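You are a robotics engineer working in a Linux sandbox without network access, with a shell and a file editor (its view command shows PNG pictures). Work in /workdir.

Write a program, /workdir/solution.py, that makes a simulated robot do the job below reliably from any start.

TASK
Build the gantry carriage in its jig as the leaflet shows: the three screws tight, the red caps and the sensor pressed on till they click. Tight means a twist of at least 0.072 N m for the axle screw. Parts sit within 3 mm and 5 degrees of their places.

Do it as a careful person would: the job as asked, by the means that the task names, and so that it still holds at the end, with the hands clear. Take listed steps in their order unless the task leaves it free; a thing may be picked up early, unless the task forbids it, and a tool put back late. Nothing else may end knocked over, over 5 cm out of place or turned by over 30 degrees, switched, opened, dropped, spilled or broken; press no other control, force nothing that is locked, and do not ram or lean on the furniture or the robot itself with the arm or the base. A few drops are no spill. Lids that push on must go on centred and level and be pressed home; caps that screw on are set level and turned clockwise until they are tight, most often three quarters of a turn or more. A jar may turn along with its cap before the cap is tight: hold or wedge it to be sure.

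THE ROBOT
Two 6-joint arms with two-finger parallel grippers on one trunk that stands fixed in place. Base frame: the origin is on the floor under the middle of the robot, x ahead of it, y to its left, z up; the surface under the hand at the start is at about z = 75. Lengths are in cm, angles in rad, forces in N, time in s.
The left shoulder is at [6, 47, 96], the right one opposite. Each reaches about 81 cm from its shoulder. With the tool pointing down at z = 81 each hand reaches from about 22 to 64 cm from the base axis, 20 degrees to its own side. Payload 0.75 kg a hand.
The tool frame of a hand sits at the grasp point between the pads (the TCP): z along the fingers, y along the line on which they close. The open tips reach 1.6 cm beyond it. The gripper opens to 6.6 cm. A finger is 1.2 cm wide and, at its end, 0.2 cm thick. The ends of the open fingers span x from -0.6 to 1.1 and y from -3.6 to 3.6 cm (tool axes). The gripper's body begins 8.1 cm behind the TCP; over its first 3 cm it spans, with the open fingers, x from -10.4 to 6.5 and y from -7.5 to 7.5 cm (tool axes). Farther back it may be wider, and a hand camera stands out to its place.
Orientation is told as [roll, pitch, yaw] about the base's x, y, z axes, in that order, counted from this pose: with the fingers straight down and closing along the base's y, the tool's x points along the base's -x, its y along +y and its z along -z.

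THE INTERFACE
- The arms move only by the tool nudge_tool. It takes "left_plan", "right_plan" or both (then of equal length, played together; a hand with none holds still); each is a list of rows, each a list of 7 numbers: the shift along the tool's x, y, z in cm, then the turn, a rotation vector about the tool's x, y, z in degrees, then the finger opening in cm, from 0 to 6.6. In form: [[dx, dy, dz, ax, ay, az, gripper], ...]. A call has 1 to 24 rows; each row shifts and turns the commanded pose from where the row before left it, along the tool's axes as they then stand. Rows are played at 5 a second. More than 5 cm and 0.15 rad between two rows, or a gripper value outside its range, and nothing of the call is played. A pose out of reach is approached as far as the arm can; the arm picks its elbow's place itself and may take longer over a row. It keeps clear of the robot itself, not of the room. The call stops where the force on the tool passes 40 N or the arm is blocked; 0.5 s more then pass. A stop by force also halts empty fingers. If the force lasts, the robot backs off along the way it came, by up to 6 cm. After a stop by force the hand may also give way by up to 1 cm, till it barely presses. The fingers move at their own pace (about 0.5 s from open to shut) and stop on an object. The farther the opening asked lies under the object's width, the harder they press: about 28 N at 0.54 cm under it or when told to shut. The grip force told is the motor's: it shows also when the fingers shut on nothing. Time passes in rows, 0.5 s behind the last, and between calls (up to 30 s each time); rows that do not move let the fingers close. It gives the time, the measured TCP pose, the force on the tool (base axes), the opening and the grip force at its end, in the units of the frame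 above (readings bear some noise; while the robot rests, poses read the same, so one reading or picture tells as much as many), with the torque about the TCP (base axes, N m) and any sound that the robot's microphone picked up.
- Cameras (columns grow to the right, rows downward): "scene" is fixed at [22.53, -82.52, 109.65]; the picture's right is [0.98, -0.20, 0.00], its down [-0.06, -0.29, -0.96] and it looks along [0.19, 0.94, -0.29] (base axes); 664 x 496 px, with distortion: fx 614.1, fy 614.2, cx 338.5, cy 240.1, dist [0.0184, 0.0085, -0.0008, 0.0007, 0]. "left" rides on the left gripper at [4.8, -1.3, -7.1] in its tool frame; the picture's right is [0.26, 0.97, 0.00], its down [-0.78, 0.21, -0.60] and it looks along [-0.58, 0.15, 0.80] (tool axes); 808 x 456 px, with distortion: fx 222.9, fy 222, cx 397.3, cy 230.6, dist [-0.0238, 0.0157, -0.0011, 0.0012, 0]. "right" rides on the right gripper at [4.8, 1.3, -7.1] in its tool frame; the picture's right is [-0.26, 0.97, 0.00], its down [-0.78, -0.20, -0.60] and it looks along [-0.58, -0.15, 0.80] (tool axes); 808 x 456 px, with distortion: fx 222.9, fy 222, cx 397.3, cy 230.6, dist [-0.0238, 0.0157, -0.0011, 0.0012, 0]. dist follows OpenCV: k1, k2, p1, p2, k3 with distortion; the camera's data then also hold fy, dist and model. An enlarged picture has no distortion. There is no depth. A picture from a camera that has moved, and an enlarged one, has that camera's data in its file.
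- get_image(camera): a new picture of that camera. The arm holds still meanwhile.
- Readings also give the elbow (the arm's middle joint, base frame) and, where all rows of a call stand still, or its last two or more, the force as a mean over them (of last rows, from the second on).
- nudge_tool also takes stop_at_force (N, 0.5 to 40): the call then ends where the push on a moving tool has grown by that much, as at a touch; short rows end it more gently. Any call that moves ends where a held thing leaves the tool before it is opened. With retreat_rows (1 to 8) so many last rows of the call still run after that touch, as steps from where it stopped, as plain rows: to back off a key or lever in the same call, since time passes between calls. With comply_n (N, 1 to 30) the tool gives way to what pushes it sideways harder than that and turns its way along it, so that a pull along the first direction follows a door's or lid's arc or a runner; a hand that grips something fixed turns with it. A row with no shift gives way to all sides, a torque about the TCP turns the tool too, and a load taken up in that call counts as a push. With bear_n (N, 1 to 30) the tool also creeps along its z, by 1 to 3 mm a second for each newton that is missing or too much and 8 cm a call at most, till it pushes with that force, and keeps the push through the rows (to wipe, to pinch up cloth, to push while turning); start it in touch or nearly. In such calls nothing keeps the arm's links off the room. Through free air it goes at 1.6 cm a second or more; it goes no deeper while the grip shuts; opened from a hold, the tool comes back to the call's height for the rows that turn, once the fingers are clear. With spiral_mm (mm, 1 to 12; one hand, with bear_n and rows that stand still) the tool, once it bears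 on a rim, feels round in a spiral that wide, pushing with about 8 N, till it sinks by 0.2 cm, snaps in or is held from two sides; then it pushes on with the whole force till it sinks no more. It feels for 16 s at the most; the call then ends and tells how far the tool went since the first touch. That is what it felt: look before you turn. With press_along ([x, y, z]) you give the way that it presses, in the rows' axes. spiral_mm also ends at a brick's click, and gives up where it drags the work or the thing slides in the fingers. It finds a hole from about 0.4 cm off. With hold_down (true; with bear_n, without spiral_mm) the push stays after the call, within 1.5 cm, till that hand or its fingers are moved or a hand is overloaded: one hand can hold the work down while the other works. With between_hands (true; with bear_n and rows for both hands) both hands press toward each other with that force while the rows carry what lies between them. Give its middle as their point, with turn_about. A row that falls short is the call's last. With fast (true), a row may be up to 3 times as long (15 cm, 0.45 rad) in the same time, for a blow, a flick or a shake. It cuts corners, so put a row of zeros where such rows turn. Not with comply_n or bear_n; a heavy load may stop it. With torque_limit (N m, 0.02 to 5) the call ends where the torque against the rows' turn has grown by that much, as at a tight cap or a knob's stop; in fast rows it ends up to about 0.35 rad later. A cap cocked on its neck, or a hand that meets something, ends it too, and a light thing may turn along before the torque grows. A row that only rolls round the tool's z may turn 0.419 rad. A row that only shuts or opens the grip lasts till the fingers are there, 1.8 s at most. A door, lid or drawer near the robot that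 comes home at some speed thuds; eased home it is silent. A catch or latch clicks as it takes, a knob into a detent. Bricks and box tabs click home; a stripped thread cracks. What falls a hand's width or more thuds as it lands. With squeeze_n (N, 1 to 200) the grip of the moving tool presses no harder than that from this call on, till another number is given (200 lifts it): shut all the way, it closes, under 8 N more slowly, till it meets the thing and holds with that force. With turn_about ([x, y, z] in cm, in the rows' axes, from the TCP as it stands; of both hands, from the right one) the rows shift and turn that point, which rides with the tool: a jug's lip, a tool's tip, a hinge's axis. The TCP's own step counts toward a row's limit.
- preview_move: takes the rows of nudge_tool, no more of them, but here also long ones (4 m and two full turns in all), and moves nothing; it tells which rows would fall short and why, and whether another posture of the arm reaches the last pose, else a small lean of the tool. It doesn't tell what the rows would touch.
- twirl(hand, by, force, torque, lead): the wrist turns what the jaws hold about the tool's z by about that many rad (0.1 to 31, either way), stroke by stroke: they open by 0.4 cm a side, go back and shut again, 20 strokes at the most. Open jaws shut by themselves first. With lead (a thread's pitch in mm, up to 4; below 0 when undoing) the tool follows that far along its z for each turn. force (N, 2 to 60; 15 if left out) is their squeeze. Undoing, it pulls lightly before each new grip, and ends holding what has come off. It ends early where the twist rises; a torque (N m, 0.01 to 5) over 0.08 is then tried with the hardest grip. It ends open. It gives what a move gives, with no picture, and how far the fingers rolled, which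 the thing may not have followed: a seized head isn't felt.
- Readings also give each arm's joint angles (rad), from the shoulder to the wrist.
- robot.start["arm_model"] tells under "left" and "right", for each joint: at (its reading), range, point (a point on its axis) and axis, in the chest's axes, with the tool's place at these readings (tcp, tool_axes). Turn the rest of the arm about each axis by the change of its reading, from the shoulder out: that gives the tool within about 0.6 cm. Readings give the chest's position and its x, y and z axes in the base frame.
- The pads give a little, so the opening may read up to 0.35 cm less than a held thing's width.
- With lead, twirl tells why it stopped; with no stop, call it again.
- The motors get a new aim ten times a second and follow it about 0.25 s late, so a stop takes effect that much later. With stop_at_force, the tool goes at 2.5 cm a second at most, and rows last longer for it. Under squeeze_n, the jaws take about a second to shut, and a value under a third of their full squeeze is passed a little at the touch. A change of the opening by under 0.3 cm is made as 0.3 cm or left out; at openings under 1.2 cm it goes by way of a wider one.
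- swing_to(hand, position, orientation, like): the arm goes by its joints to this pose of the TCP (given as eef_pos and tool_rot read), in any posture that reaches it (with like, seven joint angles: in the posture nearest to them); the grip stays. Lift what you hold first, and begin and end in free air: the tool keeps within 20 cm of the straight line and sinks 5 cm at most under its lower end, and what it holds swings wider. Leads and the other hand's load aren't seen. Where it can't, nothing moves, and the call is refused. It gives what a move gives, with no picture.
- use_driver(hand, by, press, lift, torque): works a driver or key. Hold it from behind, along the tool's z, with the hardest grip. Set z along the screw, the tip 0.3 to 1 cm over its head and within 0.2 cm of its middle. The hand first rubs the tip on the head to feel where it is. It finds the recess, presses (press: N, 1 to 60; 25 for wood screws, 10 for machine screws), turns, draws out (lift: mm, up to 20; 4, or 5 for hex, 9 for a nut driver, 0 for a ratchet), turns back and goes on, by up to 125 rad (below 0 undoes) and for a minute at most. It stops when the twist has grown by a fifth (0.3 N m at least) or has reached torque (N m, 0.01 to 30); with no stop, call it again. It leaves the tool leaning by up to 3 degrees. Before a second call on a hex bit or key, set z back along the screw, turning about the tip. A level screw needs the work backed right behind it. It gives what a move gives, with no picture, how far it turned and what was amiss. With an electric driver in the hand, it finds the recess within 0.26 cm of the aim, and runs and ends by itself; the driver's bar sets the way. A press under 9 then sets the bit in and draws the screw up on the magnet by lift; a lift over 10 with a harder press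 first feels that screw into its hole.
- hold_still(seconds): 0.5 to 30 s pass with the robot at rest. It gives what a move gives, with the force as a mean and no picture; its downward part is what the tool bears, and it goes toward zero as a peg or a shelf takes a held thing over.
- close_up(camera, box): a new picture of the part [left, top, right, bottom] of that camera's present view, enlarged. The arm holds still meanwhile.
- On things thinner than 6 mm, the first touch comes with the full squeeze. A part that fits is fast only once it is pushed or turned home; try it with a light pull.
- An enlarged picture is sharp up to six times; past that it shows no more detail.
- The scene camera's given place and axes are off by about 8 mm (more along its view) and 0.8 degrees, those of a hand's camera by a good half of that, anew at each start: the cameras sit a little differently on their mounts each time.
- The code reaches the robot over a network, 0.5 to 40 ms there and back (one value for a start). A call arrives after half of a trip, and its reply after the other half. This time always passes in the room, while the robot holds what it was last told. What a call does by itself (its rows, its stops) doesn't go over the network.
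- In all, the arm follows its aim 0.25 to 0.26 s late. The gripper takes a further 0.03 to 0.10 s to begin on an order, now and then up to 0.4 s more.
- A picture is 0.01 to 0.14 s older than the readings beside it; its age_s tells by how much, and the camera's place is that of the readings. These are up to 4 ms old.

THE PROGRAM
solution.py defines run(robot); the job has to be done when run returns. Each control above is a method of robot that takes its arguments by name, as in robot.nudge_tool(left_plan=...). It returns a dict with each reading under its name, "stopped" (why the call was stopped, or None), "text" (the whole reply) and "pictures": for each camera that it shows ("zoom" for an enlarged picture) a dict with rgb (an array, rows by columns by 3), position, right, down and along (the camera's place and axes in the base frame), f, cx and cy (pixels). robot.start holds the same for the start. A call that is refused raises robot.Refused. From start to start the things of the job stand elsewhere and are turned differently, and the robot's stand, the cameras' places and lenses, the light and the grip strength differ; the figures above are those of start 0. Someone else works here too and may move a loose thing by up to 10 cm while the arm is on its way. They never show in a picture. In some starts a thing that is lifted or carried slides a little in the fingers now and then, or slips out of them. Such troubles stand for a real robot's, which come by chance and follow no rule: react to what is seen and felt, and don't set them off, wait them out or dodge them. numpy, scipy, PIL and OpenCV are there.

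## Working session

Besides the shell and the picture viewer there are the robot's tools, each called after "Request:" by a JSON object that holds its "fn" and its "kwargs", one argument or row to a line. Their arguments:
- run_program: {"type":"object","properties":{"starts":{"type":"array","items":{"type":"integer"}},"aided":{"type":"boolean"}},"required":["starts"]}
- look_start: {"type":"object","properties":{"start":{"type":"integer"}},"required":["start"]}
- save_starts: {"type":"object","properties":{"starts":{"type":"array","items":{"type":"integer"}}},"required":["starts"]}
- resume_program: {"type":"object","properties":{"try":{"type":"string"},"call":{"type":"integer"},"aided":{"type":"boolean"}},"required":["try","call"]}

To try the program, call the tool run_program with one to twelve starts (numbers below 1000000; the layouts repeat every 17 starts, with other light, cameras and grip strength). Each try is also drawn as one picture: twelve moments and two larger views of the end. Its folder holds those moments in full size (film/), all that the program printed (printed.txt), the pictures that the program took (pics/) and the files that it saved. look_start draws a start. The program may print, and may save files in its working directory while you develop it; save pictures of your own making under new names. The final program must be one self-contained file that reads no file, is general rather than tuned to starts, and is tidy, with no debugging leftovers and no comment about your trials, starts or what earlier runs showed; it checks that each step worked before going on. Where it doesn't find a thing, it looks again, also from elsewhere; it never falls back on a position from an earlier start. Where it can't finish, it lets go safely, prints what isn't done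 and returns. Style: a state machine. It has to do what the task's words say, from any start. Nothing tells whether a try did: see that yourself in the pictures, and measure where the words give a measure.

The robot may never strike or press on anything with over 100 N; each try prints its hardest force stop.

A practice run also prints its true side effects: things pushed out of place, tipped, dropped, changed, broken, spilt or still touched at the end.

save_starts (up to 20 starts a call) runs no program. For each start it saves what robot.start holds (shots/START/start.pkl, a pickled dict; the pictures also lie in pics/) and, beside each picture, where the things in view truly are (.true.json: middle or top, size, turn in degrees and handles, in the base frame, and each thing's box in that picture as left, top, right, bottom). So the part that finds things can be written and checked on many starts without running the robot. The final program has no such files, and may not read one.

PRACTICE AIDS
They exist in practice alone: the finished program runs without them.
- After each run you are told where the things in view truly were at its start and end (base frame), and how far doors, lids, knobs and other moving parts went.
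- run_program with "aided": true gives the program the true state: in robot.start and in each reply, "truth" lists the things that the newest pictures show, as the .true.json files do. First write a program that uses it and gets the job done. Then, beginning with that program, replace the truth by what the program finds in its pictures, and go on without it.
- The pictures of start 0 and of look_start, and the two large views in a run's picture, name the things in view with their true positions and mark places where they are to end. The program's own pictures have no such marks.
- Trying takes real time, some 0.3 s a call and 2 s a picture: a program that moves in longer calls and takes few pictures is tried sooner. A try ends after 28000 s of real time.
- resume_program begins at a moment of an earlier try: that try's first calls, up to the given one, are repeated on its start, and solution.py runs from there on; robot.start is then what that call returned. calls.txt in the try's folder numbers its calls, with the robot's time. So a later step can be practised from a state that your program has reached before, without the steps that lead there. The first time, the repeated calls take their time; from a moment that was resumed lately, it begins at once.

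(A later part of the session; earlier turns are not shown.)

```bash
cd /workdir/dev; sed -n 331,670p src/90_assembly.py
```

```text
        return State.PICK

    def drag(self):
        """Drags the part over the mat with the shut fingertips, and looks where it has got to."""
        hand, move = self.hand, self.move
        tool, way = move.source @ move.grasp.pose, origin(move.target - move.source) * (1, 1, 0)
        hand.settle(lifted(tool, 0.4), across=0.12, height=0.2, tries=3)
        felt = hand.sink(tool, TIP, 0.8)
        print('    felt %.2f' % felt, 10 * hand.miss(tool, TIP)[3:])  # DEV
        hand.follow(hand.arm.solve(shift(np.linspace(way / 20, way, 20)) @ lifted(tool, felt)), push=3 if self.part.kind is WHEEL else 1)
        print('    dragged', 10 * hand.miss(shift(way) @ tool, TIP)[3:], hand.force)  # DEV
        hand.rise(HOVER)
        self.part.pose = move.target
        self.go(hand, parked(hand))
        self.bench.parts.remove(self.part)
        survey([hand], self.bench, near=self.part.middle)
        return State.NEXT_STEP

    def pick(self):
        hand, move = self.hand, self.move
        if self.part.kind is SCREW or move.grasp.rough:
            self.graze()
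        else:
            hand.step_towards(lifted(move.source @ move.grasp.pose, 0.5))
            hand.settle(move.source @ move.grasp.pose, across=0.1, height=0.1, tries=4, push=0)
        self.grip_part(move.source)
        hand.rise(HOVER)
        hand.rest()
        if not move.grasp.rough:
            self.sight_held(fresh=True)
        elif not self.holds_part():
            raise Trouble(f'the {self.part.kind.name} has slipped out of the fingers')
        return State.SET_DOWN if move.purpose is Purpose.RELAY else State.LAY_PLATE if self.part.kind is PLATE else State.FIT

    def put_down(self, tool):
        """Lowers the held part onto the bench, where the tool has about this pose, and lets go."""
        self.hand.sink(tool, TIP, 0.8)
        self.hand.rest()
        self.let_go()
        self.part.pose = self.part.kind.settled(self.part.pose, self.bench.level)
        self.hand.rise(HOVER)

    def set_down(self):
        hand, tool = self.hand, self.move.target @ self.move.grasp.pose
        self.travel(hand, hand.arm.solve(lifted(tool, HOVER)))
        hand.step_towards(lifted(tool, 1.5 if self.part.kind is PLATE else 0.9), push=0)
        self.put_down(tool)
        return State.NEXT_STEP

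    def feel_in(self, tool):
        """Lowers the held part onto its post or into its hole until the tool is at this pose; tells whether it went."""
        hand, point, lead_in = self.hand, origin(self.in_hand), self.step.lead_in
        hand.settle(lifted(tool, lead_in + 0.25), point, across=0.12, height=0.12, tries=3)
        for depth in (0.45, 1.0):
            if depth < lead_in and hand.wobble_towards(lifted(tool, lead_in - depth), point, 0.1) > depth / 2:
                return False
        if self.part.kind.clicks:
            hand.wobble_towards(tool, point, 0.05)
            return True
        return any(hand.wobble_towards(lifted(tool, -0.2), point, radius) < 0.45 for radius in (0.05, 0.12, 0.2))

    def fit(self):
        hand, kind, lead_in = self.hand, self.part.kind, self.step.lead_in
        place = invert(self.support[1]) @ self.move.target
        self.travel(hand, hand.arm.solve(lifted(self.move.target @ invert(self.in_hand), lead_in + 1.5)))
        hand.heard_click = False
        for attempt in range(12):
            self.sight_held()
            tool = shift(spiral(attempt - 2) / 2) @ self.sight_support() @ place @ invert(self.in_hand)
            if self.feel_in(tool):
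                print('    attempts', attempt + 1, 'stays above', -10 * hand.miss(tool, origin(self.in_hand))[5])  # DEV
                if kind.clicks:
                    hand.push_home((7, 11, 15))
                self.let_go()
                self.part.pose, self.part.fitted = self.move.target, True
                hand.rise(lead_in + 1.5)
                return State.PRESS if kind.clicks and not hand.heard_click else State.INSPECT
            hand.rise(hand.miss(tool, origin(self.in_hand))[5] + lead_in + 0.8)
            hand.rest()
        raise Trouble(f'the {kind.name} does not go on')

    def press(self):
        """Presses the part home from above, harder and harder until it clicks."""
        kind = self.part.kind
        hand, opening, grasp = pressing_grasp(self.hands, Relief(self.bench, self.part), kind, self.part.pose)
        self.hand, hand.grip, hand.heard_click = hand, opening, False
        place = invert(self.support[1]) @ self.part.pose @ grasp
        self.travel(hand, hand.arm.solve(lifted(self.part.pose @ grasp, self.step.lead_in + 1.5)))
        tool = self.sight_support() @ place
        hand.settle(lifted(tool, self.step.lead_in + 0.2), across=0.08, height=0.15)
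        hand.step_towards(lifted(tool, self.step.lead_in / 2), push=0)
        hand.step_towards(tool, push=2)
        hand.push_home((10, 15, 20, 24, 28) if kind.clicks else (4, 8))
        hand.rise(self.step.lead_in + 1.5)
        hand.grip = 3.5
        return State.INSPECT

    def inspect(self):
        """Sees that the part sits in its place."""
        hand, kind = self.hand, self.part.kind
        hand.rest()
        support = self.sight_support()
        seat = support @ self.step.place
        picture = hand.zoom(apply(seat, kind.middle + 1.5 * (kind.shape.points - kind.middle)))
        if kind is SCREW:
            self.plate = support
            return State.STEP_DONE if self.sight_screw(picture, picture.screens()).score > 0.55 else State.LOOK_AGAIN
        match = picture.best_match(kind.shape, lifted(seat, np.array([0, 0.5])), spread((1, 1, 5), (0.1, 0.1, 0.5)),
                                   screens=picture.screens(), reach=14)
        print('    inspected %.2f' % match.score, 10 * origin(invert(seat) @ match.pose), np.degrees(to_twist(invert(seat) @ match.pose)[:3]), hand.heard_click)  # DEV
        if kind.clicks and hand.heard_click:
            return State.STEP_DONE
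        height = origin(invert(seat) @ match.pose)[2]
        if match.score < 0.4 or height < -0.7:
            return State.LOOK_AGAIN
        flush = height < (0.2 if kind.clicks else 0.4)
        return State.STEP_DONE if flush and self.visits[State.PRESS] >= 2 * kind.clicks else State.PRESS

    def look_again(self):
        """Looks from elsewhere for a part that does not show in its place, and in the end gives it up."""
        hand, middle, looks = self.hand, self.part.middle, self.visits[State.LOOK_AGAIN] % len(JIG_VIEWS)
        if not looks:
            self.bench.parts.remove(self.part)
            raise Trouble(f'the {self.part.kind.name} is not in its place')
        self.travel(hand, overlooking(hand, middle, middle[2] + 6, JIG_VIEWS[looks - 1]))
        return State.INSPECT

    def lay_plate(self):
        hand, seat = self.hand, self.posts @ self.step.place
        self.travel(hand, hand.arm.solve(lifted(seat @ invert(self.in_hand), 1.5)))
        self.sight_held()
        tool, point = seat @ invert(self.in_hand), origin(self.in_hand)
        hand.settle(lifted(tool, 0.3), point, across=0.05, height=0.15, tries=6)
        hand.step_towards(lifted(tool, -0.05), point, push=1)
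        hand.settle(tool, point, across=0.04, height=0.2, tries=4, push=1)
        print('    laid', 10 * hand.miss(tool, point)[3:], np.degrees(hand.miss(tool, point)[:3]))  # DEV
        if abs(hand.miss(tool, point)[5]) > 0.4:
            raise Trouble('the plate does not come to lie on the posts')
        self.let_go()
        self.part.pose, self.part.fitted = self.move.target, True
        hand.rise(HOVER)
        return State.INSPECT_PLATE

    def inspect_plate(self):
        """Sees that the holes of the plate lie over the posts."""
        seat, holes = self.posts @ self.step.place, np.c_[POSTS, np.zeros(3)]
        self.plate = self.sight(self.look_over_posts(), PLATE_SHAPE, seat)
        offset = from_twist(to_twist(invert(seat) @ self.plate) * [0, 0, 1, 1, 1, 0])
        self.part.pose = self.bench.jig @ self.step.place @ offset
        worst = norm(apply(offset, holes) - holes, axis=1).max()
        print('    worst hole %.2f' % worst)  # DEV
        return State.SHIFT_PLATE if worst > 0.09 + 0.025 * self.visits[State.SHIFT_PLATE] else State.STEP_DONE

    def shift_plate(self):
        """Takes the plate up once more, to lay it better."""
        hand, tool = self.hand, self.plate @ self.move.grasp.pose
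        hand.settle(lifted(tool, 1.3), across=0.15, height=0.3, tries=3)
        hand.settle(tool, across=0.08, height=0.15, push=0)
        self.grip_part(self.plate)
        self.part.fitted = False
        hand.rise(1.0)
        return State.LAY_PLATE

    def take_driver(self):
        """Grips the electric driver from the side."""
        hand, grasp = self.hands[1], DRIVER.grasps[0]
        self.hand, hand.grip = hand, Hand.OPEN
        home, tries = self.bench.jig @ STAND_PLACE @ DRIVER_PLACE, self.visits[State.TAKE_DRIVER] - 1
        self.travel(hand, hand.arm.solve(home @ shift([-7, 1.5 * np.sin(2.4 * tries), tries % 3]) @ grasp.pose))
        home = self.sight_standing_driver()
        self.part = Part(DRIVER, home, fitted=True)
        self.move = Move(hand, self.part, grasp, home, home, Purpose.RELAY, 0.0)
        hand.follow(hand.arm.solve(home @ shift(np.outer((-7, -5, -3, -1.5, 0), (1, 0, 0))) @ grasp.pose))
        hand.settle(home @ grasp.pose, across=0.1, height=0.2)
        self.grip_part(home)
        hand.payload, self.move.source = DRIVER_WEIGHT, hand.pose @ self.in_hand
        self.bench.parts.append(self.part)
        return State.LIFT_DRIVER

    def lift_driver(self):
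        """Lifts the driver out of its stand and notes where it stood."""
        hand, tool = self.hand, self.move.source @ invert(self.in_hand)
        heights = np.arange(1.0, STAND_TOP + 1.5)
        hand.follow(hand.arm.solve(lifted(tool, heights[heights >= min(-hand.miss(tool, TIP)[5], heights[-1])])), push=0)
        hand.rest()
        self.sight_held_driver()
        self.move.source = tool @ self.in_hand
        hand.follow([hand.arm.solve(shift(-7 * self.move.source[:3, 0]) @ hand.pose)])
        return State.STEP_DONE

    def aim_driver(self):
        """Brings the tip of the driver over the head of the screw."""
        hand, head = self.hand, self.step.place @ shift(SCREW_LENGTH * UP)
        attitude = driving_attitude(hand, Relief(self.bench, self.part), origin(self.support[1] @ head))
        self.travel(hand, hand.arm.solve(moved_to(attitude, origin(self.support[1] @ head) + 2 * UP) @ invert(self.in_hand)))
        self.plate = self.sight(self.sight_held_driver(), *self.support)
        hand.settle(moved_to(attitude, origin(self.plate @ head) + 1.2 * UP) @ invert(self.in_hand), origin(self.in_hand),
                    across=0.15, height=0.25, tries=3)
        hand.rest()
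        picture = hand.zoom(apply(self.plate @ head, lathe([(1.2, -1), (1.2, 4)])))
        driver = picture.tool @ self.in_hand
        driver = picture.match(DRIVER_SHAPE, driver, spread((0.3, 0.3, 0.2), 0.03), reach=8, pivot=lifted(driver, 10)).pose
        print('    tip', 10 * (origin(driver) - origin(picture.tool @ self.in_hand)))  # DEV
        self.in_hand = invert(picture.tool) @ driver
        screw = self.sight_screw(picture, [(DRIVER_SHAPE, driver, 0.05)])
        aim = apply(screw.pose, SCREW_LENGTH * UP) if screw.score > 0.6 else origin(self.plate @ head)
        self.move.target = moved_to(attitude, aim + 0.6 * spiral(self.visits[State.DRIVE] - 1))
        return State.DRIVE

    def drive(self):
        """Presses the driver, which starts under pressure, into the head and follows it down until the clutch clicks.

        A click that comes before the screw has gone its whole way counts only when it is heard a second time.
        """
        hand, tip, tool = self.hand, origin(self.in_hand), self.move.target @ invert(self.in_hand)
        hand.settle(lifted(tool, 0.35), tip, across=0.07, height=0.15)
        SCENE(self, 'a', self.move.target)  # DEV
        for height in (-0.05, -0.2):
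            hand.step_towards(lifted(tool, height), tip, push=0)
        SCENE(self, 'b', self.move.target)  # DEV
        hand.heard_click = False
        for push in np.minimum(np.arange(4, 50, 2), 14):
            hand.step_towards(lifted(tool, -hand.miss(tool, tip)[5] - 0.15), tip, push=push)
            if hand.heard_click:
                break
        SCENE(self, 'c', self.move.target)  # DEV
        print('    ends at %.2f' % -hand.miss(tool, tip)[5], hand.heard_click)  # DEV
        run_down = hand.miss(tool, tip)[5] > SCREW_TRAVEL + 0.15
        self.draw_bit()
        SCENE(self, 'd', self.move.target)  # DEV
        if not hand.heard_click:
            raise Trouble('the clutch does not click')
        return State.STEP_DONE if run_down or self.visits[State.DRIVE] > 1 else State.AIM_DRIVER

    def return_driver(self):
        """Feels the driver back into its hole in the stand, lets go and sees that it stands."""
        hand, home = self.hand, self.move.source
        over = lifted(home, STAND_TOP + 1)
        if norm((origin(hand.pose @ self.in_hand) - origin(over))[:2]) > 3:
            self.travel(hand, hand.arm.solve(over @ shift([-7, 0, 0]) @ invert(self.in_hand)))
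            hand.follow(hand.arm.solve(over @ shift(np.outer((-4, -2, 0), (1, 0, 0))) @ invert(self.in_hand)))
        else:
            hand.rise(origin(over - hand.pose @ self.in_hand)[2])
        for attempt in range(12):
            hand.rest()
            self.sight_held_driver()
            tip, tool = origin(self.in_hand), shift(3 * spiral(attempt)) @ home @ invert(self.in_hand)
            hand.settle(lifted(tool, STAND_TOP), tip, across=0.1, height=0.2, tries=4)
            SCENE(self, 'r', lifted(home, STAND_TOP))  # DEV
            for height in STAND_TOP - np.array([0.8, 1.6]):
                hand.step_towards(lifted(tool, height), tip, push=0)
            if -hand.miss(tool, tip)[5] < STAND_TOP - 1.1:
                break
            hand.rise(1.2)
        else:
            raise Trouble('the driver does not go into its stand')
        hand.follow(hand.arm.solve(lifted(tool, np.linspace(STAND_TOP - 2.5, 0.5, 6))), push=0)
        any(hand.wobble_towards(tool, TIP, radius, rows=7) < 0.2 for radius in (0.02, 0.1, 0.15))
        if hand.miss(tool, tip)[5] < -1.5:
            raise Trouble('the driver sticks in its stand')
        self.release_driver()
        self.sight_standing_driver()
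        return State.STEP_DONE

    def step_done(self):
        self.steps.pop(0)
        self.visits.clear()
        return State.NEXT_STEP

    def recover(self):
        """Frees the hand after trouble, so that the step can be taken up again."""
        hand, move, bench = self.hand, self.move, self.bench
        if bench is None:
            return State.PREPARE
        if self.step.kind is DRIVER:
            return State.RECOVER_DRIVER
        if self.holds_part():
            self.doubt_part(1)
            hand.rise(1.0)
            move.target = move.source
            return State.SET_DOWN
        lost = self.in_hand is not None
        if lost and move.purpose is Purpose.FIT and norm(origin(hand.pose @ self.in_hand - move.target)[:2]) < 1.5:
            move.part.pose, move.part.fitted = move.target, True  # it may have dropped into its place
        elif move:
            self.doubt_part(0 if lost else 0.8)
        self.in_hand = None
        if not isinstance(self.trouble, NoWay):
            hand.set_fingers(min(max(hand.grip, hand.opening + GAP), Hand.OPEN))
            hand.anchor()
            hand.rise(HOVER)
            hand.rest()
            bench.scan(hand)
        if move and move.part.fitted and move.part in bench.parts:
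            return State.INSPECT_PLATE if move.part.kind is PLATE else State.INSPECT
        return State.NEXT_STEP

    def recover_driver(self):
        """Frees the driver after trouble. One that is no longer in the hand is sought in its stand."""
        if self.holds_part():
            self.draw_bit()
            return State.LIFT_DRIVER if self.step is TAKING_DRIVER else State.NEXT_STEP
        if self.steps[0] is not TAKING_DRIVER:
            self.steps.insert(0, TAKING_DRIVER)
        if self.move:
            self.release_driver()
        return State.NEXT_STEP

    def finish(self):
        """Puts back what is still held and takes the hands away."""
        hand = self.hand
        if self.holds_part() and self.part.kind is DRIVER:
            with suppress(Trouble):
                self.return_driver()
        if self.holds_part():
            tool = self.move.source @ self.move.grasp.pose
            with suppress(Trouble):
                self.travel(hand, hand.arm.solve(lifted(tool, 1.5)))
            self.put_down(lifted(hand.pose, hand.miss(tool, TIP)[5]))
        if hand.opening < 1.2:
            hand.set_fingers(1.6)
        for hand in self.hands if self.bench else ():
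            with suppress(Trouble):
                hand.rise(HOVER)
                self.go(hand, parked(hand))
        return State.DONE


def run(robot):
    assembly = Assembly(robot)
    while assembly.state is not State.DONE:
        assembly.advance()
    print('Not done: ' + '; '.join(step.name for step in assembly.steps) if assembly.steps else 'The carriage is built.')
```

```bash
cd /workdir; ls runs | tail -40; grep -l "slipped" runs/0[56]*/printed.txt | while read f; do echo $f; grep -n "slipped" $f | head -3; tail -1 $f | cut -c1-150; done 2>/dev/null | tail -70; cat dev/dbg.py dev/st.py dev/ed.py
```

```text
060_start162
060_start167
061_start163
061_start169
061_start170
061_start171
061_start172
061_start173
061_start174
061_start175
061_start176
061_start177
061_start178
061_start179
062_start181
062_start182
063_start180
063_start183
063_start184
063_start185
063_start186
063_start189
063_start191
063_start193
063_start195
063_start196
063_start203
063_start220
064_start184
064_start187
064_start188
064_start190
064_start192
064_start194
064_start195
064_start197
064_start201
064_start208
064_start213
064_start237
# development helpers (not part of the final program)
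import os,sys,pickle,time,io,copy,traceback,zlib,builtins; sys.path.insert(0,'/workdir/dev')
import sol
from sol import *
np.set_printoptions(precision=2,suppress=True,linewidth=220)
LOG=[]; TEXT=[]; LIVE=[]; T0=time.time()
def log(*a):
    f=io.StringIO(); builtins.print(*a,file=f); TEXT.append(f.getvalue()); LIVE and LIVE[0].write(f.getvalue())
sol.print=log
_init=Picture.__init__
def init(self,hand,data):
    _init(self,hand,data)
    if data is not hand.lens:
        d=dict(data); os.makedirs('img',exist_ok=True); cv2.imwrite('img/%d.jpg'%len(LOG),d['rgb'],[cv2.IMWRITE_JPEG_QUALITY,98,cv2.IMWRITE_JPEG_SAMPLING_FACTOR,cv2.IMWRITE_JPEG_SAMPLING_FACTOR_444]); d['rgb']=None
        self.index=len(LOG); LOG.append(dict(hand=hand.name,joints=hand.joints,opening=hand.opening,data=d,cal=hand.calibration,fits=[],time=hand.reply['time_s']))
        log('      pic #%d'%self.index)
Picture.__init__=init
NAMES={id(s):k.name for k in (*KINDS,DRIVER) for s in (k.shape,k.close_shape)}; NAMES[id(JIG)]='jig'
def note(self,name,m):
    if hasattr(self,'index'): LOG[self.index]['fits'].append((name,m.pose,m.score))
    return m
_match=Picture.match; _ms=Picture.match_screw
Picture.match=lambda self,shape,*a,**k: note(self,NAMES.get(id(shape),'fingers'),_match(self,shape,*a,**k))
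Picture.match_screw=lambda self,*a,**k: note(self,'axle screw',_ms(self,*a,**k))
FR=[]; WALL=[]; TRUTH=[]; LIMIT=[900]
_learn=Friction.learn; _follow=Hand.follow
def follow(self,postures,push=None,stride=3.5):
    before=self.joints; aim0=self.aim; _follow(self,postures,push,stride)
    FR.append(dict(hand=self.name,before=before,aim0=aim0,after=self.joints,aim=self.aim,push=push,want=postures[-1]-self.correction(self.joints),prev=postures[-2]-self.correction(self.joints) if len(postures)>1 else before,load=self.arm.load(self.joints),time=self.reply['time_s'],force=self.force))
Hand.follow=follow
SC=[0]
def SCENE(A,name,pose,half=42):
    if not SC[0]: return
    s=A.robot.start['pictures'].get('scene') or SC[1]; p=origin(pose)-np.array(s['position']); x=p@s['right']/(p@s['along'])*s['f']+s['cx']; y=p@s['down']/(p@s['along'])*s['f']+s['cy']
    r=A.robot.close_up(camera='scene',box=[int(max(x-half*1.33,0)),int(max(y-half,0)),int(min(x+half*1.33,663)),int(min(y+half,495))])['pictures']['zoom']
    n='sc%02d%s'%(SC[0],name); SC[0]+=1; cv2.imwrite(n+'.png',r['rgb'][:,:,::-1]); pickle.dump({k:v for k,v in r.items() if k!='rgb'},open(n+'.pkl','wb')); log('      scene',n)
sol.SCENE=SCENE
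class Proxy:
    def __init__(s,robot,calls=0): s.robot=robot; s.calls=calls; s.start=robot.start; s.Refused=robot.Refused; s.time=0
    def __getattr__(s,name):
        def f(**k):
            if time.time()-T0>LIMIT[0]: raise RuntimeError('watchdog')
            s.calls+=1; t0=time.time(); r=getattr(s.robot,name)(**k); WALL.append((s.calls,name,r.get('time_s',s.time)-s.time,time.time()-t0)); s.time=r.get('time_s',s.time)
            if r.get('truth') and r.get('pictures'): t=r['truth']; TRUTH.append((len(LOG),s.calls,t['things'] if isinstance(t,dict) else t))
            odd=[l for l in r['text'].splitlines() if not l.startswith(('time_s','left_','right_','chest ','left joints','right joints','stops so far','stopped in'))] if name in('nudge_tool','swing_to','hold_still') else []
            if odd or r['stopped']: log('      !!',s.calls,(r['stopped'] or '')[:70],odd)
            return r
        return f
class P(pickle.Pickler):
    def persistent_id(s,o):
        if isinstance(o,Proxy): return 'robot'
        if isinstance(o,Kind): return 'K'+o.name
        if isinstance(o,Shape) and o in dict(JIG_FITTINGS): return 'F%d'%list(dict(JIG_FITTINGS)).index(o)
        if isinstance(o,State): return 'S'+o.name
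class U(pickle.Unpickler):
    def persistent_load(s,i): return s.proxy if i=='robot' else JIG_FITTINGS[int(i[1])][0] if i[0]=='F' else State[i[1:]] if i[0]=='S' else next(k for k in (*KINDS,DRIVER) if k.name==i[1:])
def dump(A):
    for h in A.hands: h.reply={k:v for k,v in h.reply.items() if k!='pictures'}; h.lens['rgb']=np.zeros_like(h.lens['rgb'])
    c=A.bench.carving; cells=c.cells; c.cells=None
    f=io.BytesIO(); P(f).dump(A); c.cells=cells; return zlib.compress(f.getvalue(),1)
def load(run,call,proxy=None):
    u=U(io.BytesIO(zlib.decompress(pickle.load(open(f'/workdir/runs/{run}/marks.pkl','rb'))[call]))); u.proxy=proxy; A=u.load()
    A.bench.carving.cells=Carving(A.bench.level).cells
    S={x.name:x for x in leaflet()}; A.steps=list(S.values())[list(S).index(A.steps[0].name):] if A.steps else []; A.step=A.step and S[A.step.name]
    class R0: start=pickle.load(open(f'/workdir/runs/{run}/data.pkl','rb'))['start']
    F=Assembly(R0)
    if 'hand' not in vars(A) and A.move: A.hand,A.part=A.move.hand,A.move.part
    for h in A.hands:
        if h.friction.state.shape!=Friction().state.shape: h.friction=Friction()
    for new,old in ((F,A),*zip(F.hands,A.hands)):
        for k,v in vars(new).items():
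            if not hasattr(old,k): setattr(old,k,v)
    return A
def drive(robot,resume=None,until=lambda A:False,extra=None,pre=None):
    LIVE.append(open('log.txt','w',buffering=1))
    R=Proxy(robot,resume[-1] if resume else 0); marks={}; A=load(*resume[:2],R) if resume else Assembly(R)
    if resume and len(resume)>2:
        for h in A.hands: h.read(robot.start); h.aim=h.resting_aim()
    if resume:
        for h in A.hands: h.reply['time_s']=0
    SC.append(pickle.load(open(f'/workdir/runs/{resume[0]}/data.pkl','rb'))['start']['pictures']['scene'] if resume else None); robot.start.setdefault('pictures',{})
    if pre: pre(A)
    try:
        while A.state is not State.DONE and not until(A):
            if A.bench: marks[R.calls]=dump(A)
            log(A.state.name,'call',R.calls,'t',R.time,'w',round(time.time()-T0),A.step.name if A.step and A.state.name in('PLAN','TAKE_STANCE','AIM_DRIVER') else '')
            A.advance()
        if extra: marks[R.calls]=dump(A); log('EXTRA call',R.calls); extra(A)
    except Trouble as e: log('TROUBLE',e)
    except Exception: log(traceback.format_exc()[-900:])
    finally:
        pickle.dump(marks,open('marks.pkl','wb')); pickle.dump(FR,open('fr.pkl','wb')); pickle.dump(WALL,open('wall.pkl','wb'))
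        start=dict(robot.start)
        if resume: start=pickle.load(open(f'/workdir/runs/{resume[0]}/data.pkl','rb'))['start']
        pickle.dump(dict(pics=LOG,start=start,truth=TRUTH,**(dict(parts=[(p.kind.name,p.pose) for p in A.bench.parts],jig=A.bench.jig,heights=A.bench.carving.heights(A.bench.things())) if A.bench else dict(jig=None))),open('data.pkl','wb'))
        print('left',len(A.steps),A.state.name,'calls',R.calls,'cpu',round(time.process_time()),'wall',round(time.time()-T0),'recov',sum(t.startswith('RECOVER') for t in TEXT),'|',TEXT[-1].strip()[-150:])
# per-run digest: attempts per part, recoveries
import sys,re,glob
for d in sorted(glob.glob(f'/workdir/runs/{sys.argv[1]}_*')):
    out=''; step=''
    for l in open(d+'/log.txt'):
        m=re.match(r'(PLAN|AIM_DRIVER) call \d+ t (\S+) w \d+ (.*)',l)
        if m and m[3]!=step:
            step=m[3]; w=step.split(); out+=' '+(w[0][:2].upper() if w[0] in('starting','tightening') else [x for x in w if x in('spacer','wheel','plate','screw','idler','cap','sensor')][-1][:2])
        if m:=re.match(r'\s+attempts (\d+)',l): out+=m[1]
        if 'move' in l and 'RELAY' in l: out+='R' if 'rough' in l else 'r'
        if l.startswith('DRAG'): out+='D'
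        if l.startswith('RECOVER'): out+='!'
        if l.startswith('SEARCH'): out+='?'
        if l.startswith('PRESS'): out+='p'
        if l.startswith('SHIFT'): out+='s'
        if l.startswith('DRIVE '): out+='.'
        if l.startswith('LOOK_AGAIN'): out+='L'
    print(d.split('start')[1],'L%d'%(int(d.split('start')[1])%17),re.sub(r'([.b])\1{2,}',lambda m:m[1]+'x%d'%len(m[0]),out))
# tiny patch helper: ed('20', old, new)
import glob
def ed(n,old,new,count=1):
    p=glob.glob(f'/workdir/dev/src/{n}*.py')[0]; s=open(p).read()
    assert old in s,('NOT FOUND',n,old[:70])
    open(p,'w').write(s.replace(old,new,count) if count else s.replace(old,new))
def cut(n,start,end,new):
    p=glob.glob(f'/workdir/dev/src/{n}*.py')[0]; s=open(p).read()
    a=s.index(start); b=s.index(end,a+1) if end else len(s)
    open(p,'w').write(s[:a]+new+s[b:])
```

```bash
cd /workdir; for f in runs/0[56]*/log.txt; do if grep -q "slipped\|left the tool\|leaves the\|thud" $f; then echo $f; grep -n "slipped\|left the tool\|thud" $f | cut -c1-200| head -4; tail -1 $f | cut -c1-100; fi; done 2>/dev/null | tail -90; python3 dev/st.py 064
```

```text
runs/050_start119/log.txt
843:      !! 802 stopped in row 12 (right hand): the held thing left the tool; the commanded pose is now the measured one []
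856:      !! 817 stopped in row 14 (right hand): the held thing left the tool; the commanded pose is now the measured one []
      way [[29.0, -45.0, 106.0], [29.0, -45.0, 103.0], [29.0, -45.0, 103.0]] 3.5
runs/050_start123/log.txt
744:      !! 725 stopped in row 4 (left hand): the held thing left the tool; the commanded pose is now the measured one []
      way [[29.0, -45.0, 106.0], [29.0, -45.0, 103.0], [29.0, -45.0, 103.0]] 3.5
runs/050_start125/log.txt
453:      !! 429 stopped in row 4 (left hand): the held thing left the tool; the commanded pose is now the measured one []
454:tool plate: the left arm was stopped: stopped in row 4 (left hand): the held thing left the tool; the commanded pose is now the measured one
      way [[29.0, -45.0, 106.0], [29.0, -45.0, 103.0], [29.0, -45.0, 103.0]] 3.5
runs/050_start134/log.txt
439:      !! 411 stopped in row 7 (left hand): the held thing left the tool; the commanded pose is now the measured one []
444:tool plate: the tool plate has slipped out of the fingers
815:      !! 792 stopped in row 13 (right hand): the held thing left the tool; the commanded pose is now the measured one []
      way [[42.0, -4.0, 90.0], [29.0, -45.0, 103.0], [29.0, -45.0, 103.0]] 3.5
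runs/053_start137/log.txt
1135:      !! 1159 stopped in row 9 (left hand): the held thing left the tool; the comman []
      way [[38.0, -8.0, 89.0], [29.0, -45.0, 103.0], [29.0, -45.0, 103.0]] 3.5
runs/053_start138/log.txt
808:      !! 754 stopped in row 10 (left hand): the held thing left the tool; the comma []
820:      !! 768 stopped in row 6 (left hand): the held thing left the tool; the comman []
      way [[37.0, -3.0, 89.0], [29.0, -45.0, 103.0], [29.0, -45.0, 103.0]] 3.5
runs/053_start139/log.txt
1225:      !! 1378 stopped (left hand): the held thing left the tool; the commanded pose  ['stopped (left hand): the held thing left the tool; the commanded pose is now the measured one']
1319:      !! 1506 stopped in row 12 (left hand): the held thing left the tool; the comma []
      way [[29.0, -45.0, 106.0], [29.0, -45.0, 103.0], [29.0, -45.0, 103.0]] 3.5
runs/053_start140/log.txt
1038:      !! 1029 stopped in row 12 (left hand): the held thing left the tool; the comma []
1050:      !! 1043 stopped in row 13 (left hand): the held thing left the tool; the comma []
1062:      !! 1057 stopped in row 11 (left hand): the held thing left the tool; the comma []
      way [[29.0, -45.0, 106.0], [29.0, -45.0, 103.0], [29.0, -45.0, 103.0]] 3.5
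runs/053_start142/log.txt
1164:      !! 1209 stopped in row 9 (left hand): the held thing left the tool; the comman []
1172:      !! 1219 stopped in row 5 (left hand): the held thing left the tool; the comman []
1183:      !! 1232 stopped in row 3 (left hand): the held thing left the tool; the comman []
1201:      !! 1253 stopped in row 3 (left hand): the held thing left the tool; the comman []
      way [[29.0, -45.0, 106.0], [29.0, -45.0, 103.0], [29.0, -45.0, 103.0]] 3.5
runs/053_start143/log.txt
778:      !! 688 stopped in row 11 (left hand): the held thing left the tool; the comma []
798:      !! 711 stopped in row 14 (left hand): the held thing left the tool; the comma []
815:      !! 732 stopped in row 12 (left hand): the held thing left the tool; the comma []
827:      !! 746 stopped in row 14 (left hand): the held thing left the tool; the comma []
      way [[35.0, -3.0, 89.0], [29.0, -45.0, 103.0], [29.0, -45.0, 103.0]] 3.5
runs/053_start144/log.txt
895:      !! 847 stopped in row 11 (right hand): the held thing left the tool; the comm []
950:      !! 918 stopped in row 13 (right hand): the held thing left the tool; the comm []
959:      !! 929 stopped in row 8 (right hand): the held thing left the tool; the comma []
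      way [[42.0, -9.0, 89.0], [29.0, -45.0, 103.0], [29.0, -45.0, 103.0]] 3.5
runs/053_start145/log.txt
1111:      !! 1083 stopped in row 12 (right hand): the held thing left the tool; the comm []
1197:      !! 1207 stopped in row 12 (right hand): the held thing left the tool; the comm []
1246:      !! 1271 stopped in row 12 (right hand): the held thing left the tool; the comm []
1281:      !! 1321 stopped in row 13 (right hand): the held thing left the tool; the comm []
      way [[36.0, -9.0, 86.0], [29.0, -45.0, 103.0], [29.0, -45.0, 103.0]] 3.5
runs/053_start149/log.txt
610:      !! 541 stopped in row 1 (right hand): the held thing left the tool; the comma []
611:starting the rear left screw: the right arm was stopped: stopped in row 1 (right hand): the held thing left the tool; the commanded pose is now the measured one
885:      !! 837 stopped in row 11 (right hand): the held thing left the tool; the comm []
      way [[42.0, -8.0, 90.0], [29.0, -45.0, 103.0], [29.0, -45.0, 103.0]] 3.5
runs/053_start150/log.txt
1183:      !! 1222 stopped in row 14 (right hand): the held thing left the tool; the comm []
1371:      !! 1492 stopped in row 9 (right hand): the held thing left the tool; the comma []
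1381:      !! 1504 stopped in row 13 (right hand): the held thing left the tool; the comm []
1469:      !! 1634 stopped in row 14 (right hand): the held thing left the tool; the comm []
      way [[38.0, -8.0, 88.0], [29.0, -45.0, 103.0], [29.0, -45.0, 103.0]] 3.5
runs/060_start160/log.txt
120:      !! 161 stopped in row 7 (left hand): the held thing left the tool; the comman []
121:tool plate: the left arm was stopped: stopped in row 7 (left hand): the held thing left the tool; the commanded pose is now the measured one
      way [[43.0, -11.0, 104.0], [29.0, -45.0, 103.0], [29.0, -45.0, 103.0]] 3.5
runs/061_start175/log.txt
219:      !! 236 stopped in row 4 (left hand): the held thing left the tool; the comman []
220:guide wheel on the rear left post: the left arm was stopped: stopped in row 4 (left hand): the held thing left the tool; the commanded pose is now the measured one
      way [[29.0, -45.0, 106.0], [29.0, -45.0, 103.0], [29.0, -45.0, 103.0]] 3.5
runs/061_start176/log.txt
138:      !! 175 stopped in row 8 (right hand): the held thing left the tool; the comma []
139:laying the parts ready: the right arm was stopped: stopped in row 8 (right hand): the held thing left the tool; the commanded pose is now the measured one
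      way [[29.0, -45.0, 106.0], [29.0, -45.0, 103.0], [29.0, -45.0, 103.0]] 3.5
runs/061_start179/log.txt
170:      !! 195 stopped in row 4 (right hand): the held thing left the tool; the comma []
171:laying the parts ready: the right arm was stopped: stopped in row 4 (right hand): the held thing left the tool; the commanded pose is now the measured one
738:      !! 639 stopped in row 12 (left hand): the held thing left the tool; the comma []
739:axle screw in the front post: the left arm was stopped: stopped in row 12 (left hand): the held thing left the tool; the commanded pose is now the measured one
      way [[29.0, -45.0, 106.0], [29.0, -45.0, 103.0], [29.0, -45.0, 103.0]] 3.5
runs/063_start196/log.txt
679:      !! 597 stopped in row 3 (right hand): the held thing left the tool; the comma []
680:axle screw in the front post: the right arm was stopped: stopped in row 3 (right hand): the held thing left the tool; the commanded pose is now the measured one
      way [[49.0, -19.0, 101.0], [29.0, -45.0, 103.0], [29.0, -45.0, 103.0]] 3.5
184 L14 R sp2 sp1 sp1 wh1 wh1 wh1 sp1 sp1 sp4 pl sc1 sc1 scr1 TI. TI. TI. id1 id1 ser1p ca2 ca1
187 L0  sp1 sp1 sp1 wh1 wh1 wh1 sp1 sp1 sp1 pl scr1 sc1 scr1 TI. TI. TI. id1 id1 serr1 ca1 ca1
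188 L1  sp1 sp2 sp1 wh1 wh1 wh1 sp1 sp2 sp1 pl sc1 scr1 scr1 TI. TI. TI. id1 id1 ser1 ca1 ca1
190 L3 D??DDRR sp1 sp1 sp1 wh1 wh1 wh1 sp1 sp!1 sp1 pl sc1 sc1 scr1 TI. TI. TI. id1 id2 serr1 ca2 ca2
192 L5  sp1 sp1 sp1 wh1 wh1 wh1 sp1 sp2 sp1 pl sc1 sc1 sc1 TI. TI. TI. id1 id!?1 serr1 ca1 ca1p
194 L7  sp1 sp1 sp1 wh1 wh1 wh1 sp1 sp1 sp1 pl sc1 sc1 scr1 TI. TI. TI. id1 id1 ser1 ca1 ca1
195 L8  sp2 sp1 sp2 wh1 wh1 wh1 sp1 sp1 sp1 pls sc1 sc2 scr1 TI. TI. TI. id1 id1 ser1 ca1 ca1p
197 L10 R sp1 sp1 sp1 wh1 wh1 wh1 sp1 sp1p sp1 pl sc1 scr1 scr1 TI. TI. TI. id1 id1 ser5 ca1 ca1
201 L14 R sp1 sp1 sp1 wh1 wh1 wh1 sp1 sp1 sp1 pl sc1 sc1 scr1 TI. TI. TI. id1 id1 serr1 ca1 ca1
208 L4 R sp1 sp1 sp1 wh1 wh1 wh1 spr1 sp!1 sp1 pl sc1 sc1 scr1 TI. TI. TI. id1 id1 ser1 ca1 ca1
213 L9 R!RR sp1 sp1 sp1 wh1 wh1 wh1 sp1 sp1 sp1 pl sc1 scr1 scr1 TI. TI. TI. id1 id1 ser2 ca1 ca1
237 L16 R sp1 sp1 sp1 wh1 wh1 wh!1 sp1 sp1 sp1 pl scr1 sc1 sc1 TI. TI. TI. id1 id1 serr1 ca1 ca1
```

```bash
cd /workdir; grep -v "pic #\|  step \|wobble\|  way " runs/064_start190/log.txt | sed -n 1,175p | cut -c1-200
```

```text
PREPARE call 0 t 0 w 0 
    identify round spacer 0.13 0.99 [30.98  8.1  75.59] grey
    identify axle screw 0.91 0.99 [31.18  8.44 75.48] grey
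    identify tool plate 0.89 1.00 [40.09 25.21 76.64] grey
    identify round spacer 0.95 0.99 [36.64 34.85 75.59] grey
    identify round spacer 1.00 0.98 [50.84 17.15 75.59] grey
    identify round spacer 0.53 0.00 [60.1  34.37 75.59] grey
    identify guide wheel 0.92 0.99 [60.   34.41 75.64] grey
    identify hexagon spacer 0.80 0.96 [61.69 26.35 75.59] yellow
    identify hexagon spacer 0.82 0.97 [63.49 15.36 75.59] yellow
    identify guide wheel 0.92 0.96 [60.22 10.53 75.64] grey
    identify home sensor 0.68 0.98 [ 33.13 -16.51  75.87] black
    identify round spacer 0.12 0.85 [ 36.39 -11.96  75.59] grey
    identify axle screw 0.97 0.98 [ 37.14 -12.82  75.48] grey
    identify round spacer 0.93 0.99 [ 41.92 -12.31  75.59] grey
    identify round spacer 0.18 0.94 [ 42.06 -16.93  75.59] grey
    identify axle screw 0.95 0.97 [ 42.24 -16.79  75.48] grey
    identify idler cap 1.00 0.84 [ 51.07 -10.17  75.64] red
    identify round spacer 0.98 0.96 [55.88 -5.09 75.59] grey
    identify belt idler 0.91 0.96 [61.07  2.82 75.79] blue
    identify guide wheel 0.91 0.95 [61.21 -7.17 75.64] grey
    identify belt idler 0.88 1.00 [ 35.03 -27.35  75.79] blue
    identify idler cap 0.98 0.98 [ 35.51 -21.62  75.64] red
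parts [4, 2, 3, 1, 3, 2, 2, 1]
NEXT_STEP call 138 t 150.9 w 174 
CLEAR call 138 t 150.9 w 174 
    move right guide wheel DRAG rough 41.4 [61.21 -7.08 75.09] [59.3  -2.46 75.09] tilts [54, 54]
APPROACH call 138 t 150.9 w 189 
    located 0.84 [-0.04 -1.24 -0.88]
DRAG call 149 t 172.8 w 207 
    felt 0.04 [ 2.03 -3.62 -0.41]
    dragged [-8.61 14.98  7.74] [ -8.3 -13.    5.1]
    identify round spacer 0.24 0.00 [61.21 -6.86 75.59] yellow
    identify guide wheel 0.94 0.49 [61.35 -7.31 75.64] yellow
    identify round spacer 0.33 0.28 [60.73 -6.49 75.59] yellow
    identify axle screw 0.40 0.33 [60.96 -6.24 75.48] yellow
    identify round spacer 0.26 0.09 [61.99 -7.81 75.59] grey
    identify guide wheel 0.92 0.55 [61.19 -7.63 75.64] yellow
    identify axle screw 0.70 0.42 [62.08 -6.17 75.48] grey
NEXT_STEP call 181 t 214.3 w 250 
CLEAR call 181 t 214.3 w 250 
SEARCH call 181 t 214.3 w 250 
    identify guide wheel 0.09 0.68 [69.09 32.65 75.64] grey
    identify guide wheel 0.07 0.67 [69.55 32.87 75.64] grey
    identify guide wheel 0.88 0.95 [61.3  -7.48 75.64] grey
    identify round spacer 0.13 0.32 [69.84 -3.45 75.59] grey
    identify axle screw 0.40 0.44 [69.47 -3.71 75.48] grey
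parts [4, 2, 3, 1, 3, 2, 2, 1]
NEXT_STEP call 265 t 300.4 w 347 
CLEAR call 265 t 300.4 w 347 
    move right guide wheel DRAG rough 45.7 [61.3  -7.48 75.09] [58.53 -6.34 75.09] tilts [54, 54]
APPROACH call 265 t 300.4 w 356 
    located 0.05 [27.22  5.48  1.7 ]
NEXT_STEP call 271 t 316.1 w 370 
CLEAR call 271 t 316.1 w 370 
    move right guide wheel DRAG rough 31.3 [61.3  -7.48 75.09] [59.77 -3.79 75.09] tilts [51, 51]
APPROACH call 271 t 316.1 w 382 
    located 0.00 [0. 0. 0.]
NEXT_STEP call 276 t 330.3 w 394 
CLEAR call 276 t 330.3 w 394 
    move right guide wheel DRAG rough 33.8 [61.3  -7.48 75.09] [59.77 -3.79 75.09] tilts [51, 51]
APPROACH call 276 t 330.3 w 404 
    located 0.00 [0. 0. 0.]
NEXT_STEP call 281 t 341.1 w 414 
CLEAR call 281 t 341.1 w 414 
SEARCH call 281 t 341.1 w 414 
    identify round spacer 0.23 0.54 [69.51 32.66 75.59] grey
    identify axle screw 0.42 0.44 [69.7  33.   75.48] grey
    identify round spacer 0.09 0.57 [69.25 32.91 75.59] grey
    identify axle screw 0.40 0.46 [69.57 33.1  75.48] grey
    identify idler cap 1.00 0.92 [ 51.04 -10.28  75.64] red
    identify round spacer 0.08 0.54 [87.03 33.35 75.59] grey
    identify axle screw 0.50 0.43 [87.57 32.96 75.48] grey
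    identify round spacer 0.10 0.58 [69.72 33.04 75.59] grey
    identify axle screw 0.41 0.43 [69.87 32.81 75.48] grey
    identify round spacer 0.08 0.72 [69.67 -9.19 75.59] grey
    identify axle screw 0.41 0.30 [70.51 -8.7  75.48] grey
    identify guide wheel 0.85 0.98 [ 69.78 -13.06  75.64] grey
    identify idler cap 0.98 0.88 [ 51.11 -10.4   75.64] red
    identify round spacer 0.10 0.46 [69.86 -7.74 75.59] grey
    identify axle screw 0.41 0.46 [69.73 -7.84 75.48] grey
    identify idler cap 0.82 0.30 [ 69.67 -16.17  75.64] red
    identify round spacer 0.16 0.49 [69.22 -6.07 75.59] grey
    identify guide wheel 0.08 0.03 [71.63 -5.71 75.64] yellow
    identify axle screw 0.40 0.26 [70.15 -5.85 75.48] grey
    identify idler cap 0.45 0.24 [60.52 -1.26 75.64] red
    identify hexagon spacer 0.18 0.54 [ 87.99 -32.78  75.59] yellow
    identify idler cap 0.16 0.23 [ 66.46 -13.05  75.64] red
parts [4, 2, 3, 1, 3, 2, 2, 1]
NEXT_STEP call 380 t 436.8 w 513 
CLEAR call 380 t 436.8 w 513 
    move right guide wheel DRAG rough 34.5 [ 69.69 -13.06  75.09] [ 71.99 -18.6   75.09] tilts [54, 54]
APPROACH call 380 t 436.8 w 520 
    located 0.96 [ 0.21  0.03 -2.55]
DRAG call 385 t 450.8 w 531 
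    felt -0.10 [-1.27 -1.57  0.99]
    dragged [ 0.04 -2.62  3.63] [-9.  -2.5  3.8]
    identify round spacer 0.56 0.00 [ 70.08 -14.24  75.59] grey
    identify guide wheel 0.95 0.99 [ 70.03 -14.24  75.64] grey
NEXT_STEP call 409 t 485.5 w 562 
CLEAR call 409 t 485.5 w 562 
    move right guide wheel DRAG rough 28.2 [ 70.03 -14.24  75.09] [ 72.33 -19.78  75.09] tilts [54, 54]
APPROACH call 409 t 485.5 w 568 
    located 0.94 [ 0.78  0.67 -1.41]
DRAG call 414 t 498.3 w 578 
    felt -0.24 [-2.66 -1.02  2.39]
    dragged [ 1.38 -8.77  2.44] [-11.6  -2.3   8.2]
    identify guide wheel 0.93 0.98 [ 72.19 -18.96  75.64] grey
NEXT_STEP call 437 t 531.7 w 609 
CLEAR call 437 t 531.7 w 609 
    move right guide wheel RELAY rough 9.0 [ 72.19 -19.13  75.09] [28.5  -7.71 75.09] tilts [48, 48]
APPROACH call 437 t 531.7 w 611 
    located 0.84 [ 0.07  0.77 -1.72]
PICK call 445 t 543.2 w 620 
    felt 0.02 [-0.55  1.91 -0.21]
    gripped 3.78 [-4.18 -2.26  1.13]
SET_DOWN call 457 t 554.3 w 629 
NEXT_STEP call 467 t 569.8 w 644 
CLEAR call 467 t 569.8 w 644 
    move right idler cap RELAY rough 2.9 [ 50.64 -10.13  75.09] [ 47.61 -33.43  75.09] tilts [12, 12]
APPROACH call 467 t 569.8 w 648 
    located 0.99 [ 2.45  0.44 -0.19]
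PICK call 476 t 585.3 w 659 
    felt -0.08 [ 1.45 -0.11  0.79]
    gripped 1.29 [ 0.26 -0.94  0.82]
SET_DOWN call 486 t 593.6 w 665 
NEXT_STEP call 495 t 605.2 w 676 
CLEAR call 495 t 605.2 w 676 
STEP_DONE call 495 t 605.2 w 678 
NEXT_STEP call 495 t 605.2 w 678 
PLAN call 495 t 605.2 w 678 lower round spacer on the rear left post
    move left round spacer FIT  1.4 [36.36 34.65 75.09] [47.96 10.12 76.49] tilts [10, 10]
APPROACH call 495 t 605.2 w 679 
    located 0.90 [-0.64  0.02  0.69]
PICK call 502 t 616.4 w 687 
    gripped 1.44 [-0.19  0.27  1.33]
    held 0.69 [-0.7   0.   -0.24] [-0.12 -0.33 -0.12]
FIT call 508 t 620.9 w 692 
    held 0.90 [ 0.08 -0.02 -0.15] [0.03 0.09 0.15]
    unmoved 0.90
    support 0.90 [-0.13 -1.12  0.16] [ 0.1  -0.69 -0.09]
    attempts 1 stays above -0.5142342213203221
INSPECT call 518 t 639.2 w 712 
    support 0.90 [ 0.62 -0.89 -0.19] [ 0.12  0.1  -0.07]
    inspected 0.62 [ 0.06 -0.29  1.  ] [-0.24 -0.09  0.09] False
STEP_DONE call 521 t 639.9 w 715 
NEXT_STEP call 521 t 639.9 w 715 
PLAN call 521 t 639.9 w 715 lower round spacer on the rear right post
    move left round spacer FIT  2.5 [50.71 17.36 75.09] [48.03  1.72 76.49] tilts [20, 20]
APPROACH call 521 t 639.9 w 716 
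    located 1.00 [-0.07 -2.36  0.81]
PICK call 528 t 645.9 w 721 
    gripped 1.48 [-0.64  1.19 -1.28]
    held 0.87 [0.79 0.03 0.03] [ 0.04 -0.02 -0.1 ]
FIT call 535 t 651.1 w 726 
    held 0.92 [ 0.01  0.   -0.03] [-0.04  0.1  -0.03]
    unmoved 0.92
    support 0.98 [ 0.93 -0.6  -0.25] [-0.15  0.14 -0.18]
    attempts 1 stays above 0.310697971237488
INSPECT call 548 t 675.7 w 752 
    support 0.95 [ 0.53 -0.74 -0.16] [-0.04  0.13  0.04]
    inspected 0.71 [0.2  0.09 1.14] [-0.27 -0.15  0.47] False
STEP_DONE call 551 t 676.4 w 754 
NEXT_STEP call 551 t 676.4 w 754 
PLAN call 551 t 676.4 w 754 lower hexagon spacer on the front post
    move left hexagon spacer FIT  2.0 [61.41 26.42 75.09] [40.79  5.85 76.49] tilts [15, 15]
APPROACH call 551 t 676.4 w 754 
    located 0.95 [0.65 1.18 0.43]
PICK call 556 t 681.6 w 759 
    gripped 1.6 [-0.62  0.92 -0.78]
    held 1.00 [-0.09 -0.02 -0.07] [-0.11 -0.25 -0.14]
FIT call 562 t 686.2 w 764 
    held 0.99 [ 0.03 -0.01 -0.1 ] [ 0.01 -0.08 -0.06]
    unmoved 0.99
    support 0.90 [ 0.75  0.54 -0.18] [0.09 0.2  0.1 ]
```

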